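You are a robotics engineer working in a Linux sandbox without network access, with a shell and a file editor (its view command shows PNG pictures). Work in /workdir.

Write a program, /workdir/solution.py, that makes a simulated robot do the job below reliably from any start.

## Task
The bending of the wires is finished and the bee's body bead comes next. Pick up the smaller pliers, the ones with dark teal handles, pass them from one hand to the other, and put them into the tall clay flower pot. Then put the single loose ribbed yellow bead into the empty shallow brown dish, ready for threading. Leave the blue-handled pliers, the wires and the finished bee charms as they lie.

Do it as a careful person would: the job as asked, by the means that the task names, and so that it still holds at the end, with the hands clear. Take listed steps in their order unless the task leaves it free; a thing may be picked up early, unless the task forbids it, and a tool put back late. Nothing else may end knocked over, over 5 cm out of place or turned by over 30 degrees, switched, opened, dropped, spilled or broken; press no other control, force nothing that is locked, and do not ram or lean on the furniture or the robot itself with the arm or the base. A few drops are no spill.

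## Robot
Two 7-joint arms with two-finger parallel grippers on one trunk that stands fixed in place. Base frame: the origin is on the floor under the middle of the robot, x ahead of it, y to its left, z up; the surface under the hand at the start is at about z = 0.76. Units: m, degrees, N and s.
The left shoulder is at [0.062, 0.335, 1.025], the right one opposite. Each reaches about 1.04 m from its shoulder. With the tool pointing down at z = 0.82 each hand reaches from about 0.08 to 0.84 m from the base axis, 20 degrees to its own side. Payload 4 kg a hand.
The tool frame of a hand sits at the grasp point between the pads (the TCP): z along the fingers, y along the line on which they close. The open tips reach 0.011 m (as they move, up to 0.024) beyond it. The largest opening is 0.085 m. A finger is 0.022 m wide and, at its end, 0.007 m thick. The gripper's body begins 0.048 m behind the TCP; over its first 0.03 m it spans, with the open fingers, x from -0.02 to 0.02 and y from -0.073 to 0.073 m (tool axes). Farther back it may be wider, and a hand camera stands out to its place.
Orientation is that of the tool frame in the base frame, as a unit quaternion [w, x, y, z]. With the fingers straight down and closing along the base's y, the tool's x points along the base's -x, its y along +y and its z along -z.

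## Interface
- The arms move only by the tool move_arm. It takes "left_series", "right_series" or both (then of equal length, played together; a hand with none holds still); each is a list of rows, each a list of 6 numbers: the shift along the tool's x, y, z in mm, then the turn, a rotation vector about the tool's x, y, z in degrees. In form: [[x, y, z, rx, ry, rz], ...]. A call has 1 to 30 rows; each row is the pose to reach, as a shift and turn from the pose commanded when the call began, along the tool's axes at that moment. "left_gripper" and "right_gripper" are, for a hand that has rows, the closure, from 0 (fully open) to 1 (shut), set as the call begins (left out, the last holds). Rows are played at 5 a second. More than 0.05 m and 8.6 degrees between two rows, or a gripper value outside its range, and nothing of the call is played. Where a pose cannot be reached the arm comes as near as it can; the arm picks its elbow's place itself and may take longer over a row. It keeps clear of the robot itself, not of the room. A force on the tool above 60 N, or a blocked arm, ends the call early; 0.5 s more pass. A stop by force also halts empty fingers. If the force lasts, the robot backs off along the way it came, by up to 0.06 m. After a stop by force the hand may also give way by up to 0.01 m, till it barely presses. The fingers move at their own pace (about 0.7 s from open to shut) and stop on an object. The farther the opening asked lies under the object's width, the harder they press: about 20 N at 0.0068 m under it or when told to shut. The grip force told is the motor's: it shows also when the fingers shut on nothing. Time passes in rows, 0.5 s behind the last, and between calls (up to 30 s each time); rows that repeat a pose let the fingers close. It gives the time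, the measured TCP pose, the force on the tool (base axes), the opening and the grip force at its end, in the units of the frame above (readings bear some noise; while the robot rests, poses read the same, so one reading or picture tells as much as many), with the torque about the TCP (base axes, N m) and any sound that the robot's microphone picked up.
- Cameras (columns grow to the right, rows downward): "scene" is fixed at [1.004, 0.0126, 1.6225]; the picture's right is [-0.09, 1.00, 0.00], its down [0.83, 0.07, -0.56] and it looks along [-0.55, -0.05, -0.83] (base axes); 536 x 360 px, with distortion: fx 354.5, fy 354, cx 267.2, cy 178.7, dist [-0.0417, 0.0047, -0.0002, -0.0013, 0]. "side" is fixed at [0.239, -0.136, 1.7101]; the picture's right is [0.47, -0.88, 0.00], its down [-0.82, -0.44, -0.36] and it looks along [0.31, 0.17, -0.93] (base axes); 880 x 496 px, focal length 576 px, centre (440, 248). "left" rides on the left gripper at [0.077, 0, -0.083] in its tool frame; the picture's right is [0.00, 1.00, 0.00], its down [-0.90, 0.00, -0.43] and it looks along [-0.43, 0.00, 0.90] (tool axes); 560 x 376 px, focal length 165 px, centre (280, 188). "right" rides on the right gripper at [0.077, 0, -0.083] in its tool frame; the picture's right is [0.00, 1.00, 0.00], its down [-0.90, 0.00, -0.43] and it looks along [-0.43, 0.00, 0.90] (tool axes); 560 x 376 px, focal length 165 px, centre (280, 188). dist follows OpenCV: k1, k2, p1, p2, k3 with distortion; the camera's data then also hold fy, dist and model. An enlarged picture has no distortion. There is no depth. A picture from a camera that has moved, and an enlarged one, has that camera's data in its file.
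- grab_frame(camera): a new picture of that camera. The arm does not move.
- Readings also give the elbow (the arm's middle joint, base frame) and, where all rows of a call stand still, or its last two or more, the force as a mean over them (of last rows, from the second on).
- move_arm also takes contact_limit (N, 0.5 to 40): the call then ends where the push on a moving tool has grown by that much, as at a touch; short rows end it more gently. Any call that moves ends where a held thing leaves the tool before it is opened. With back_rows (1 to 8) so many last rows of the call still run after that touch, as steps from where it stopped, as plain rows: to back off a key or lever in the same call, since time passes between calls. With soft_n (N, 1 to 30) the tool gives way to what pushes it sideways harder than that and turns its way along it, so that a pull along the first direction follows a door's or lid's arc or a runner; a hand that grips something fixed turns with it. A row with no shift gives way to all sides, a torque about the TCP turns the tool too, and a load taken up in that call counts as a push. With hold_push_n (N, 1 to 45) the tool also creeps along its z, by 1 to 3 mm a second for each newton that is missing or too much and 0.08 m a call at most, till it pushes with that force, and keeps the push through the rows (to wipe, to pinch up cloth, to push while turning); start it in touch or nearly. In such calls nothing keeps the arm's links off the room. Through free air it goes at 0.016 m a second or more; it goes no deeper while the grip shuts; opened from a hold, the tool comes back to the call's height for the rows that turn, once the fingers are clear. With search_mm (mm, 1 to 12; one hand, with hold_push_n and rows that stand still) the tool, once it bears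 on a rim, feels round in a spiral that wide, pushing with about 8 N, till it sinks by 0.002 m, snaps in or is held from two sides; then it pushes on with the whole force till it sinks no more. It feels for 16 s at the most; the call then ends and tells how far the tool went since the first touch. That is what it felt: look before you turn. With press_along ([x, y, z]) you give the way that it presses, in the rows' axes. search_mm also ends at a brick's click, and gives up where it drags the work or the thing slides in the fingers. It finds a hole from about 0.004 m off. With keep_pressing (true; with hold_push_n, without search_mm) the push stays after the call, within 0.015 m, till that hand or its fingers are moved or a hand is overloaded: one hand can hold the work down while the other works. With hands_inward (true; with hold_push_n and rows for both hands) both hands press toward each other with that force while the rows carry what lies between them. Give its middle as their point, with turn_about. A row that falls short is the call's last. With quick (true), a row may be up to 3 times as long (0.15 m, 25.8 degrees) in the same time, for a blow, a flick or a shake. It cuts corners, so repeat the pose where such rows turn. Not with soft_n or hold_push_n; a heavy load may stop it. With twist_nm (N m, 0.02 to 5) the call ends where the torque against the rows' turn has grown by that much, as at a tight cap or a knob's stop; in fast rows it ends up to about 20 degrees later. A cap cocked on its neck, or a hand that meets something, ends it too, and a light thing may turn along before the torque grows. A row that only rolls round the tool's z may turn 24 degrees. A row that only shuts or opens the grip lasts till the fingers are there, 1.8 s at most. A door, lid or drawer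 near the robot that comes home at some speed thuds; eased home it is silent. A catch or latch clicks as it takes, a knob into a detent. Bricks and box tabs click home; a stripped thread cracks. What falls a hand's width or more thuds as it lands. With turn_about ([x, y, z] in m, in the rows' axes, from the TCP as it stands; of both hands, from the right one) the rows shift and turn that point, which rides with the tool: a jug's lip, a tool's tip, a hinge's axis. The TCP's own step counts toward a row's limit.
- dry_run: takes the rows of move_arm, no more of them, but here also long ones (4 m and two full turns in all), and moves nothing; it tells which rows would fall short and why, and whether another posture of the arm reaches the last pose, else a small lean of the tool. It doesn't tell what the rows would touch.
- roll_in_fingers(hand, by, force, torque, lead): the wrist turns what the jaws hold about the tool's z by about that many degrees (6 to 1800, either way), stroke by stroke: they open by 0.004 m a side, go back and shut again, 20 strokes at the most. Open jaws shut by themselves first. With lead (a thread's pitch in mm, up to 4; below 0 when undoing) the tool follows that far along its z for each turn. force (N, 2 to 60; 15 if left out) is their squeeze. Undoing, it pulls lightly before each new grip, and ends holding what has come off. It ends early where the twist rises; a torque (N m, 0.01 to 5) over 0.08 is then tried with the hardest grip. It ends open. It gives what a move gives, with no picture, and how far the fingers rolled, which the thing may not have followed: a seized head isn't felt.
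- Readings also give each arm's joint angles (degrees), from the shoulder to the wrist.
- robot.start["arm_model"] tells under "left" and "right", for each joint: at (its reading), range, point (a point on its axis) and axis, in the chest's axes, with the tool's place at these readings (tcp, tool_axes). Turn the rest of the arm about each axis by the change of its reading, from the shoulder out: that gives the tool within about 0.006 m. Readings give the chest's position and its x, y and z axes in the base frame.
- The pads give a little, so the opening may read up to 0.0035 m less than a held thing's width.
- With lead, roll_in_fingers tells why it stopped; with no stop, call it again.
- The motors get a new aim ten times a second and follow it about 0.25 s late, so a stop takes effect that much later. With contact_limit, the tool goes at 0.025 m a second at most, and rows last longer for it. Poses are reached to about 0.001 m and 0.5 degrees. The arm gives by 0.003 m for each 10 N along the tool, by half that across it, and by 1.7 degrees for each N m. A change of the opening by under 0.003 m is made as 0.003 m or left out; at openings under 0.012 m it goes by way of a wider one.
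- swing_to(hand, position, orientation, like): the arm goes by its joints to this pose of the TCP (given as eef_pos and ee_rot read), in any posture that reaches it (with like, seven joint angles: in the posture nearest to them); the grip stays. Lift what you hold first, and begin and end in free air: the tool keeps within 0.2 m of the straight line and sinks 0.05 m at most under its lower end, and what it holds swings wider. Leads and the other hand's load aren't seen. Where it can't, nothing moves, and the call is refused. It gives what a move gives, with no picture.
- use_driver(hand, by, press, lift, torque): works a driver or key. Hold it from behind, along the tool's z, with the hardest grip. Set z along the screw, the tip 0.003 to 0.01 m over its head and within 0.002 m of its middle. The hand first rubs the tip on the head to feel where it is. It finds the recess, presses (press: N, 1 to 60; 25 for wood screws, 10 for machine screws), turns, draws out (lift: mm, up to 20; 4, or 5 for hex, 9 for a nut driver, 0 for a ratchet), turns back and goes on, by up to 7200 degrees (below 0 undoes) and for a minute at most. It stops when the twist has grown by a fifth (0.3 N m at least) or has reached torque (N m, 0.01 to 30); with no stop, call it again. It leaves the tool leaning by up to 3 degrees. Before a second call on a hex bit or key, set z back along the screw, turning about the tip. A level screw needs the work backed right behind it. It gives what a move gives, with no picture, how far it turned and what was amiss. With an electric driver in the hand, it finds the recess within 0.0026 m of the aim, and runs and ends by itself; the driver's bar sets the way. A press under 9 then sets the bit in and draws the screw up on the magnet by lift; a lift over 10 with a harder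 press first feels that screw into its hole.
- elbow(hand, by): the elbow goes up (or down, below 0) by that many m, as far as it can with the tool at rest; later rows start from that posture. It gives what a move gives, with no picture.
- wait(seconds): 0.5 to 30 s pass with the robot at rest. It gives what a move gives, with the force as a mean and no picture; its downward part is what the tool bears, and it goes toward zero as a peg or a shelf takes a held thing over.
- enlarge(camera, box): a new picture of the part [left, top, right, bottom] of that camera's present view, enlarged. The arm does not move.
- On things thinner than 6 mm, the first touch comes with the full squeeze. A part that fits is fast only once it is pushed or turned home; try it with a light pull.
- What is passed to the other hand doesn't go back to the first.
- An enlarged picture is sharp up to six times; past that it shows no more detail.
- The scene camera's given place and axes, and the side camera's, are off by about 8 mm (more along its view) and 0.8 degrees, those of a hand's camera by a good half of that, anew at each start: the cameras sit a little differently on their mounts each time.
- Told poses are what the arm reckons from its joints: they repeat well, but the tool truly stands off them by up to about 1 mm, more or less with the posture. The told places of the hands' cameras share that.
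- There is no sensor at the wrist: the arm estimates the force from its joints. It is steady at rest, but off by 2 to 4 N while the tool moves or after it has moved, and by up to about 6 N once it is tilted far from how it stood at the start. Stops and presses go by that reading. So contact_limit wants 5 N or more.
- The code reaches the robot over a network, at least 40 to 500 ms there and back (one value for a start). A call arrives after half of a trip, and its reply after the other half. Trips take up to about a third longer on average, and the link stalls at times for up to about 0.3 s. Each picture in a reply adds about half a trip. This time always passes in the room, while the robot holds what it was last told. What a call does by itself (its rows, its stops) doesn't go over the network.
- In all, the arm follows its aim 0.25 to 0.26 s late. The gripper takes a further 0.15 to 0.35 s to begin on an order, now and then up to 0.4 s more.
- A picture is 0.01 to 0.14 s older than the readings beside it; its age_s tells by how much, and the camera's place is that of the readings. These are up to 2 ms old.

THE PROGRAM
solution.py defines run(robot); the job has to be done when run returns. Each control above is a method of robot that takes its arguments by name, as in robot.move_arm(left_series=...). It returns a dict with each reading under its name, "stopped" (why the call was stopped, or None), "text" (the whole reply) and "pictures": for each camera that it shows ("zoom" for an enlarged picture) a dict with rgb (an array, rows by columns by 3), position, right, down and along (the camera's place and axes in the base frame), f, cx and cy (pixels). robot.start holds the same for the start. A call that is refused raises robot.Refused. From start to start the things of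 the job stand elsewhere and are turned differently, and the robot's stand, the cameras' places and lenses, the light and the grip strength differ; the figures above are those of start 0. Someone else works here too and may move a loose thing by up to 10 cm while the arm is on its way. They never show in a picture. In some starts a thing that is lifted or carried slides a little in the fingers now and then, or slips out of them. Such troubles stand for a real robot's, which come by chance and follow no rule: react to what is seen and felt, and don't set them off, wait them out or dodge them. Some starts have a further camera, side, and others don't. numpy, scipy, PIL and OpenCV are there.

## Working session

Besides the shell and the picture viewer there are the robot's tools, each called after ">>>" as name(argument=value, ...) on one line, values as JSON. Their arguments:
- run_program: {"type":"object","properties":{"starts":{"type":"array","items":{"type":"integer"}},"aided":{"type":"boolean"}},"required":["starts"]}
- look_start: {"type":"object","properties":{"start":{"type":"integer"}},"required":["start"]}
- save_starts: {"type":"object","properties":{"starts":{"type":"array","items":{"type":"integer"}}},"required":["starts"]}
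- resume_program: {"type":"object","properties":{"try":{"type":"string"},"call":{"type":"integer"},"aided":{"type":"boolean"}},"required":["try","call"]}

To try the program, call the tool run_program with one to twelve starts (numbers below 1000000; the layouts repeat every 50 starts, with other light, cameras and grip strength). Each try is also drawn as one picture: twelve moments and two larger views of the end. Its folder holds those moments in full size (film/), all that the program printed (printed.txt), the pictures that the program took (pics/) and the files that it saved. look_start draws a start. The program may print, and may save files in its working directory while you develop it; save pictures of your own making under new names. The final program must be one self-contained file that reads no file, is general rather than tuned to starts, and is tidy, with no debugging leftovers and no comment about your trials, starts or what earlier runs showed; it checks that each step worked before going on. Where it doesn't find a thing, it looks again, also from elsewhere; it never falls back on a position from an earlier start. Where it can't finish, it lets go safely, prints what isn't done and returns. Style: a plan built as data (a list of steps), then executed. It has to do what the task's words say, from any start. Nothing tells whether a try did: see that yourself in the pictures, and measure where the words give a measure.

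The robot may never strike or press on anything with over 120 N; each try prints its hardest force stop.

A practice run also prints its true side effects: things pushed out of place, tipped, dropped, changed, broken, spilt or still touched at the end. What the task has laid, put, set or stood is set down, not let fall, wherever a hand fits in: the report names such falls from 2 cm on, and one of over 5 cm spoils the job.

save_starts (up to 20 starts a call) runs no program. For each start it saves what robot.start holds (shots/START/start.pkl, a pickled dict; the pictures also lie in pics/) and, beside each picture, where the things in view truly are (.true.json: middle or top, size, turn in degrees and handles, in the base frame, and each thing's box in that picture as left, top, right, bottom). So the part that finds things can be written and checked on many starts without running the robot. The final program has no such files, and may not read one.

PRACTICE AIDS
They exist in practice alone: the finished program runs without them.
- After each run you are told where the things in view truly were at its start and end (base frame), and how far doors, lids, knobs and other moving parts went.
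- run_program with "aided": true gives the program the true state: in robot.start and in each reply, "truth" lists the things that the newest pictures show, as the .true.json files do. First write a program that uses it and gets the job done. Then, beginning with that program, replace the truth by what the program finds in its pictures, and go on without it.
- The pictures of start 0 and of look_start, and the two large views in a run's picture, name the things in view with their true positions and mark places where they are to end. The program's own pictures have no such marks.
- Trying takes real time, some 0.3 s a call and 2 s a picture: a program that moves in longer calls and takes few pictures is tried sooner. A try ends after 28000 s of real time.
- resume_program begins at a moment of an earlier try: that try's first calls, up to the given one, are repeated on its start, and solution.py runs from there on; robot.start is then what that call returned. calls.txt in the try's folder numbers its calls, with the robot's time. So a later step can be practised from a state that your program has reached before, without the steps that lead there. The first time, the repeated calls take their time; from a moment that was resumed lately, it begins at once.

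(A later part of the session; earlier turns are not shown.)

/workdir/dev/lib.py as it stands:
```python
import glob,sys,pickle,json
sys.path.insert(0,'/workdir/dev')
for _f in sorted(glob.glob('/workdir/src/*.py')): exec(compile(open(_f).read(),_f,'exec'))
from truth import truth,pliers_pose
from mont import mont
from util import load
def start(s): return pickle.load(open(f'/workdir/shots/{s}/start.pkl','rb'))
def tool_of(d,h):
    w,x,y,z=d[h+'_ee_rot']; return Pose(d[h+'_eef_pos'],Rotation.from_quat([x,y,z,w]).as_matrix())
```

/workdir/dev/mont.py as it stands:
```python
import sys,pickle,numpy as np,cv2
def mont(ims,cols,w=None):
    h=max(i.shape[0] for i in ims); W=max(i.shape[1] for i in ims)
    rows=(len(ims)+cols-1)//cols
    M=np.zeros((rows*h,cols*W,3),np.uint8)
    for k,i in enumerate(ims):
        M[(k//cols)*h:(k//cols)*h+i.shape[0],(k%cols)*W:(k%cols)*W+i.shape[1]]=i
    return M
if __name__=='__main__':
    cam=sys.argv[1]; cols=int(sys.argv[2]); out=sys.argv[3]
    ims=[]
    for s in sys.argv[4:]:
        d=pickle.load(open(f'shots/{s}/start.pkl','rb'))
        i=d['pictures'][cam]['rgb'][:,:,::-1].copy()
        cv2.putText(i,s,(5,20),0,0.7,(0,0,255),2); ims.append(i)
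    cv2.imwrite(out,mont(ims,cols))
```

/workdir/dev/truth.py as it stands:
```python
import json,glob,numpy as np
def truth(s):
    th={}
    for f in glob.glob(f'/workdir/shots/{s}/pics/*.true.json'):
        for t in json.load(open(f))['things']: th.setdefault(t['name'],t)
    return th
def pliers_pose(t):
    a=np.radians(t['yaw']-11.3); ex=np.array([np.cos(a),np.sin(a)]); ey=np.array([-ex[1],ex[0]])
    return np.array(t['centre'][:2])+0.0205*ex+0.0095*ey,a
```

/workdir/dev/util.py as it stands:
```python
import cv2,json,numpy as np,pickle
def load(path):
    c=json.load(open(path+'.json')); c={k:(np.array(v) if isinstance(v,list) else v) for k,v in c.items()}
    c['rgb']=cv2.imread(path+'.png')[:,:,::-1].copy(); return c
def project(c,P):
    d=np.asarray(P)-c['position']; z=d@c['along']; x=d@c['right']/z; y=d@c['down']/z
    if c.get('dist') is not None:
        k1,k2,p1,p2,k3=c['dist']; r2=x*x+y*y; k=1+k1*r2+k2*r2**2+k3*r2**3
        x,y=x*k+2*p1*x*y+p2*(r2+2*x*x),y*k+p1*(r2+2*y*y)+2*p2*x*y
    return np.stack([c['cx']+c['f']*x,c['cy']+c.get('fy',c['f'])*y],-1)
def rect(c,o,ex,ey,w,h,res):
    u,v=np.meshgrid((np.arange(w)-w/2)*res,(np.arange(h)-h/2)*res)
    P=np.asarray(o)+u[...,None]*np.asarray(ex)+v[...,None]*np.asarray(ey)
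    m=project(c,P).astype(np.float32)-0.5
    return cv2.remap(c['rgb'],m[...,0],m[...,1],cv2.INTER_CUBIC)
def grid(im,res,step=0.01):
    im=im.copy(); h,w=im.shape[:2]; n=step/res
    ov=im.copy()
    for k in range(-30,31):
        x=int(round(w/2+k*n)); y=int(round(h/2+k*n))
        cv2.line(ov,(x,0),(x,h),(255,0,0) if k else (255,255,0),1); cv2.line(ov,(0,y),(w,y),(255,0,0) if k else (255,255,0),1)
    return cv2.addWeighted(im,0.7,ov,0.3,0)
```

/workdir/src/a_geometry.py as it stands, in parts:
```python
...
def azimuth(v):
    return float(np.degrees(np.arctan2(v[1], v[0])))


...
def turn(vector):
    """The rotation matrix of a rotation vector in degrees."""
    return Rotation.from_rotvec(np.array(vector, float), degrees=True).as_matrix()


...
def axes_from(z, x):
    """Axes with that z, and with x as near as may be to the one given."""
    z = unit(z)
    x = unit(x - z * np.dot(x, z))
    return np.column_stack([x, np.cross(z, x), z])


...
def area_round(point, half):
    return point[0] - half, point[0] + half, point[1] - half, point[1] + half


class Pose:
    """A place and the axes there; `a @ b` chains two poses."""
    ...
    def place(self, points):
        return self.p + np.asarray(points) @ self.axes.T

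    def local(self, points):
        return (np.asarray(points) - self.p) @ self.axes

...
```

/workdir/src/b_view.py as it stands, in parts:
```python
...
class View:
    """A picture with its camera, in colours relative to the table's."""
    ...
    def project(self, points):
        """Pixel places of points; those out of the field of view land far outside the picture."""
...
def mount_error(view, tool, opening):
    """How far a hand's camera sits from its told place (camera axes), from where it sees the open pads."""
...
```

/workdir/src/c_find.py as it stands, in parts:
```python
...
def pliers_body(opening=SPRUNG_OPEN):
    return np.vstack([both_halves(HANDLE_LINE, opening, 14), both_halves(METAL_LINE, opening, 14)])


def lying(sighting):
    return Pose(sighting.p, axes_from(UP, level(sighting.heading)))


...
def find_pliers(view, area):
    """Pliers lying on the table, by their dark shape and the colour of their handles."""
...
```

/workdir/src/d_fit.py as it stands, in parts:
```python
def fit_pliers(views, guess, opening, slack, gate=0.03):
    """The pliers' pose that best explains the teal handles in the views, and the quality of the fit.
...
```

View /workdir/pics/m006.png

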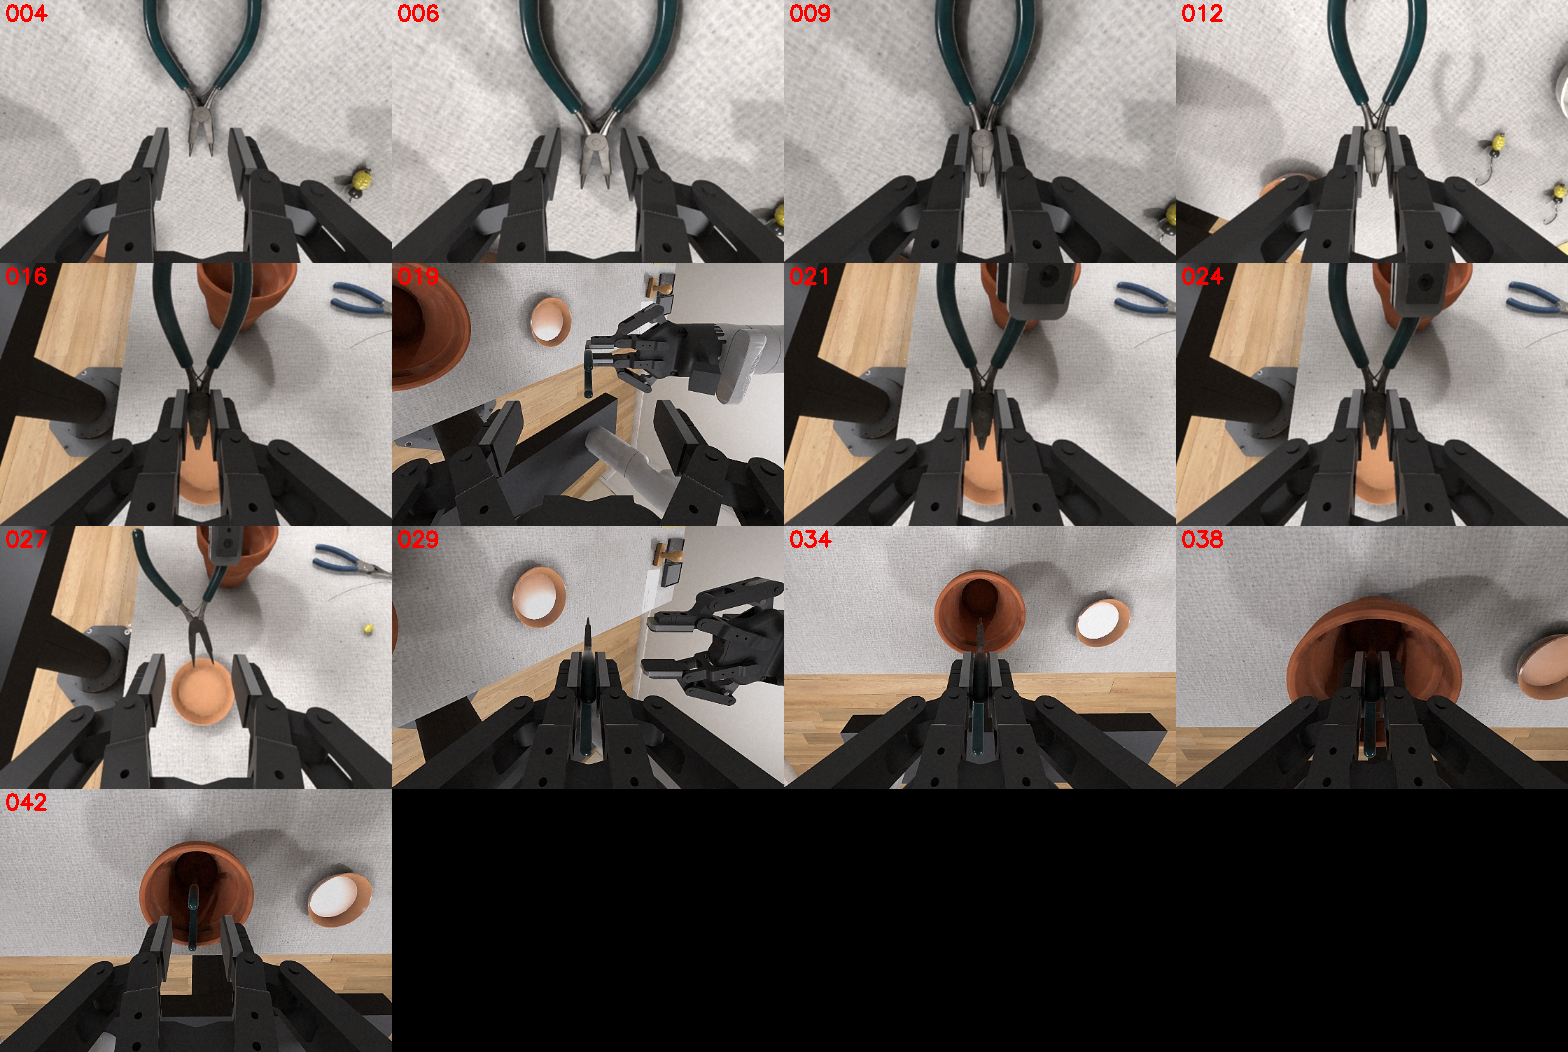

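```bash
cd /workdir; cat > dev/t_fit.py <<'EOF'
import sys,time; sys.path.insert(0,'dev')
from lib import *
R='runs/006_start0/pics/'
d=start(0)
err={};white={}
for h in('left','right'):
    v=View(load(R+'000_'+h)); white[h]=v.white
    err[h]=mount_error(v,tool_of(d,h),0.0853)[0]; print(h,err[h])
def V(n,h): return View(load(R+n+'_zoom'),white[h],err[h])
def draw(v,pose,op,col=(0,0,255)):
    im=np.clip(v.rgb*v.white,0,255).astype(np.uint8)[:,:,::-1].copy()
    for x,y in v.project(pose.place(pliers_body(op))): cv2.circle(im,(int(x),int(y)),2,col,-1)
    return im
ims=[]
rng=np.random.default_rng(0)
t=truth(0)['round nose pliers']; p,a=pliers_pose(t); print('true',p,np.degrees(a))
for n in('004','006'):
    v=V(n,'right')
    f=find_pliers(v,area_round(p,0.15)); print(f[:2])
    g=lying(f[0]); t0=time.time()
    pose,q=fit_pliers([v],g,SPRUNG_OPEN,[0.01,0.01,0.0005,0.5,0.5,10]); print(pose.p,azimuth(pose.x),q,time.time()-t0)
    ims.append(draw(v,pose,SPRUNG_OPEN))
s=np.sqrt(.5)
true=Pose([0.501,-0.117,0.931],axes_from([0,-s,s],[0,-s,-s]))
for vs in ([V('016','right')],[V('019','left')],[V('016','right'),V('019','left')]):
  for k in range(4):
    g=true@Pose(rng.normal(size=3)*0.004,turn(rng.normal(size=3)*[2,10,2]))
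    pose,q=fit_pliers(vs,g,0,[0.006,0.003,0.006,3,15,3])
    h=np.array([-0.075,0.02,0])
    print(len(vs),np.round(true.local(g.place(h))-h,4),'->',np.round(true.local(pose.place(h))-h,4),np.round(true.local(pose.p),4),round(q,2))
  ims+= [draw(v,pose,0) for v in vs]
cv2.imwrite('pics/fit.png',mont(ims,3))
EOF
python3 dev/t_fit.py
```

```text
left [-0.0006  0.0008 -0.0072]
right [-0.001   0.0022  0.0034]
true [ 0.70358942 -0.14605293] -142.3
[Sighting(p=array([ 0.70740908, -0.14780863,  0.765     ]), heading=216.0, score=0.6961804628372192), Sighting(p=array([ 0.81255039, -0.13745454,  0.765     ]), heading=32.0, score=0.18325742156550154)]
[ 0.7067472  -0.14937767  0.76500677] -142.18439199871028 1.0 0.049622297286987305
[Sighting(p=array([ 0.70740908, -0.14780863,  0.765     ]), heading=216.0, score=0.5301086902618408), Sighting(p=array([ 0.81255039, -0.13745454,  0.765     ]), heading=32.0, score=0.183243748750513)]
[ 0.70611886 -0.14835358  0.76503449] -142.78173499046673 1.0 0.04238128662109375
1 [ 0.0006 -0.0015 -0.0044] -> [0.0008 0.0008 0.0018] [0.0007 0.0004 0.0013] 1.0
1 [ 0.0057  0.0035 -0.0118] -> [0.003  0.001  0.0015] [ 0.0026  0.0012 -0.0067] 1.0
1 [-0.0087 -0.0001 -0.0126] -> [0.0011 0.001  0.0018] [ 0.0007  0.0001 -0.0026] 1.0
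1 [ 0.0019  0.0034 -0.0083] -> [0.0015 0.0005 0.0027] [ 0.0016  0.0014 -0.0023] 1.0
1 [ 0.0037 -0.0003 -0.0096] -> [-0.0002 -0.0013  0.0017] [ 0.0001 -0.0001 -0.0002] 1.0
1 [-0.0042 -0.0018  0.0025] -> [-0.0045 -0.0018  0.0022] [-0.0043 -0.0008  0.0001] 1.0
1 [-0.0019 -0.0041 -0.0124] -> [-0.0025 -0.0043  0.003 ] [-0.0015  0.      0.0001] 1.0
1 [ 0.0066 -0.0019  0.0199] -> [ 0.0015 -0.0036  0.0019] [0.0029 0.0024 0.0029] 1.0
2 [0.0068 0.0035 0.0006] -> [-0.0011  0.0001  0.0012] [-0.0006  0.0022  0.0035] 1.0
2 [-0.0031  0.0035 -0.0131] -> [-0.0013  0.0004  0.002 ] [-0.0012  0.0007  0.0031] 1.0
2 [-0.0014 -0.004   0.0109] -> [-0.0011  0.0005  0.0019] [-0.0012  0.0002  0.0032] 1.0
2 [0.0059 0.0035 0.0017] -> [-0.0011  0.0002  0.0007] [-0.0006  0.0022  0.0033] 1.0
```

View /workdir/pics/fit.png

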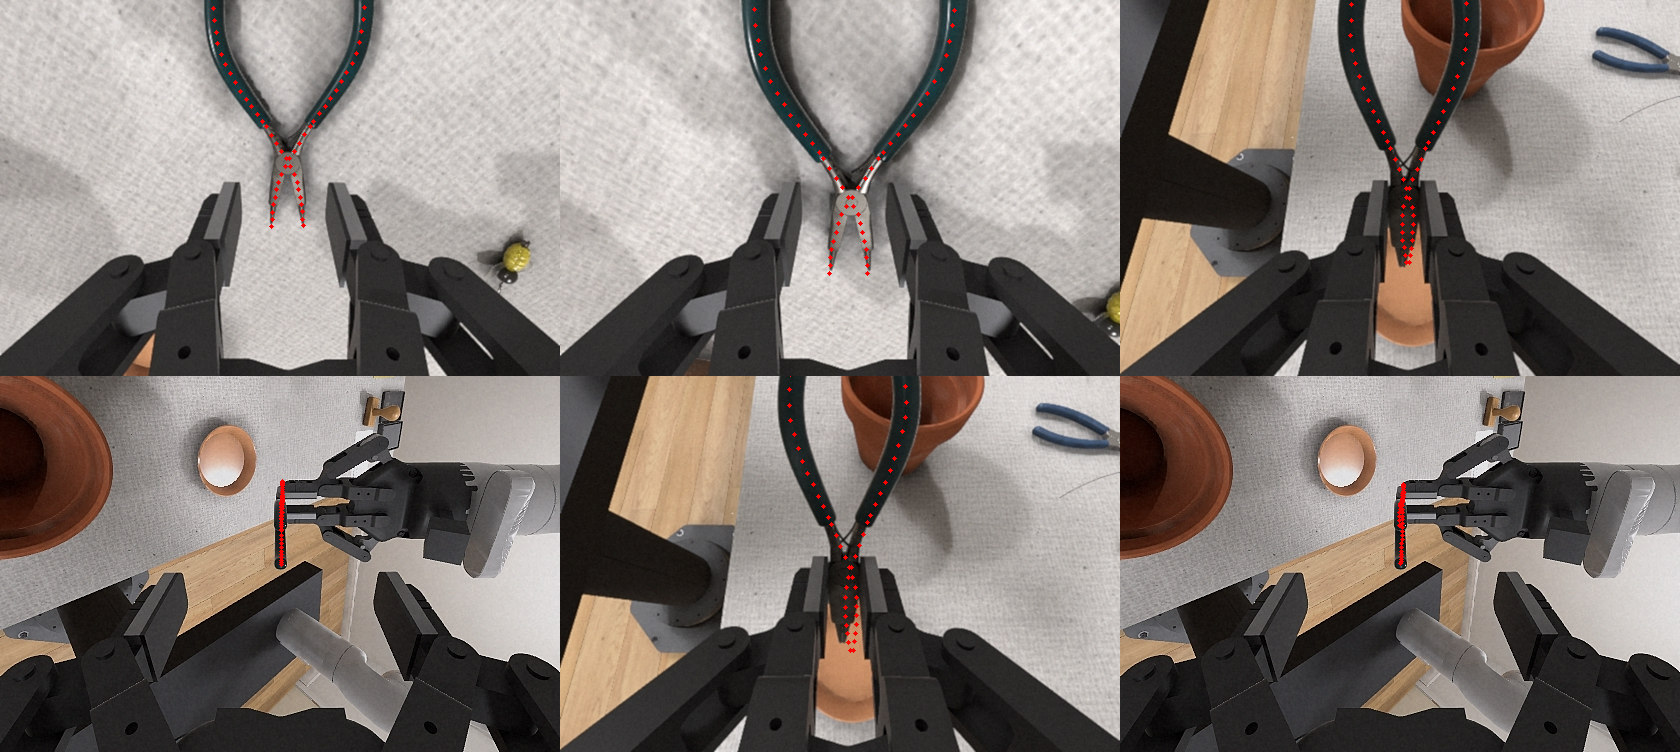

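```bash
cd /workdir; python3 - <<'EOF'
import sys; sys.path.insert(0,'dev')
from lib import *
from collections import defaultdict
D=defaultdict(list)
for s in range(50):
    for n,t in truth(s).items():
        if 'foot_top_z' in t: D[n].append(t['centre'][:2]+[t['foot_top_z'][1]]+t['size'][:2])
for n,v in D.items():
    v=np.array(v); print(f'{n:28s} n={len(v):2d} x {v[:,0].min():.2f}..{v[:,0].max():.2f} y {v[:,1].min():.2f}..{v[:,1].max():.2f} top {v[:,2].max():.3f} size {v[0,3:]}')
L=np.array([0.062,0.335]);R=np.array([0.062,-0.335])
pot=np.array(D['clay plant pot'])[:,:2]; dish=np.array(D['bead dish'])[:,:2]; bead=np.array(D['ribbed bead'])[:,:2]
print(np.sort(np.linalg.norm(pot-L,axis=1)).round(2))
print(np.sort(np.linalg.norm(dish-R,axis=1)).round(2))
print(np.sort(np.linalg.norm(bead-R,axis=1)).round(2))
print(np.sort(np.linalg.norm(bead-pot,axis=1)).round(2))
print(np.sort(np.linalg.norm(dish-pot,axis=1)).round(2))
EOF
```

```text
round nose pliers            n=50 x 0.70..1.00 y -0.31..-0.02 top 0.771 size [0.134 0.032]
clay plant pot               n=50 x 0.33..0.73 y -0.07..0.36 top 0.872 size [0.124 0.124]
ribbed bead                  n=50 x 0.44..0.89 y -0.27..0.16 top 0.771 size [0.02  0.011]
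bead dish                    n=50 x 0.27..0.66 y -0.38..0.10 top 0.781 size [0.1 0.1]
long nose pliers             n= 3 x 0.62..0.67 y -0.03..0.07 top 0.773 size [0.17  0.038]
bee charm                    n= 4 x 0.52..0.62 y -0.43..-0.33 top 0.777 size [0.043 0.012]
amber bead                   n= 1 x 0.69..0.69 y -0.38..-0.38 top 0.775 size [0.02  0.011]
round bead                   n= 1 x 0.68..0.68 y -0.47..-0.47 top 0.775 size [0.01  0.011]
rubber stamp                 n= 3 x 0.41..0.56 y -0.67..-0.62 top 0.838 size [0.062 0.032]
order card                   n= 5 x 0.45..0.50 y -0.67..-0.57 top 0.760 size [0.127 0.076]
ink pad                      n= 1 x 0.53..0.53 y -0.73..-0.73 top 0.776 size [0.11  0.144]
[0.32 0.32 0.32 0.39 0.39 0.39 0.41 0.43 0.44 0.44 0.47 0.48 0.48 0.48
 0.49 0.49 0.5  0.5  0.5  0.51 0.52 0.52 0.53 0.54 0.55 0.55 0.56 0.57
 0.57 0.57 0.58 0.58 0.59 0.6  0.61 0.61 0.61 0.61 0.61 0.61 0.62 0.62
 0.63 0.64 0.64 0.66 0.67 0.67 0.68 0.69]
[0.33 0.34 0.39 0.4  0.4  0.44 0.44 0.45 0.46 0.46 0.46 0.47 0.48 0.48
 0.49 0.49 0.5  0.5  0.51 0.51 0.51 0.52 0.52 0.52 0.53 0.53 0.53 0.54
 0.54 0.54 0.55 0.55 0.56 0.56 0.57 0.57 0.57 0.59 0.59 0.59 0.6  0.61
 0.62 0.63 0.64 0.65 0.65 0.65 0.67 0.7 ]
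[0.51 0.54 0.58 0.6  0.65 0.65 0.66 0.67 0.68 0.68 0.7  0.7  0.7  0.7
 0.7  0.7  0.71 0.71 0.71 0.72 0.72 0.73 0.73 0.74 0.74 0.76 0.76 0.76
 0.76 0.76 0.77 0.77 0.77 0.79 0.79 0.8  0.8  0.8  0.8  0.81 0.81 0.81
 0.82 0.82 0.83 0.84 0.86 0.86 0.87 0.9 ]
[0.12 0.18 0.19 0.21 0.21 0.21 0.22 0.22 0.23 0.24 0.25 0.26 0.27 0.27
 0.28 0.29 0.3  0.31 0.31 0.31 0.32 0.32 0.33 0.34 0.34 0.34 0.35 0.35
 0.36 0.37 0.37 0.38 0.38 0.39 0.4  0.4  0.4  0.4  0.41 0.41 0.41 0.45
 0.45 0.47 0.49 0.5  0.52 0.59 0.59 0.68]
[0.14 0.18 0.19 0.2  0.2  0.2  0.21 0.21 0.21 0.23 0.23 0.23 0.24 0.26
 0.26 0.26 0.27 0.27 0.28 0.29 0.3  0.3  0.3  0.31 0.31 0.34 0.35 0.35
 0.35 0.37 0.38 0.39 0.4  0.42 0.43 0.43 0.44 0.45 0.46 0.46 0.46 0.47
 0.49 0.49 0.5  0.52 0.54 0.55 0.56 0.67]
```

```bash
cd /workdir; python3 dev/mont.py side 2 pics/sides.png 3 16 35 7
```

```text
(no output)
```

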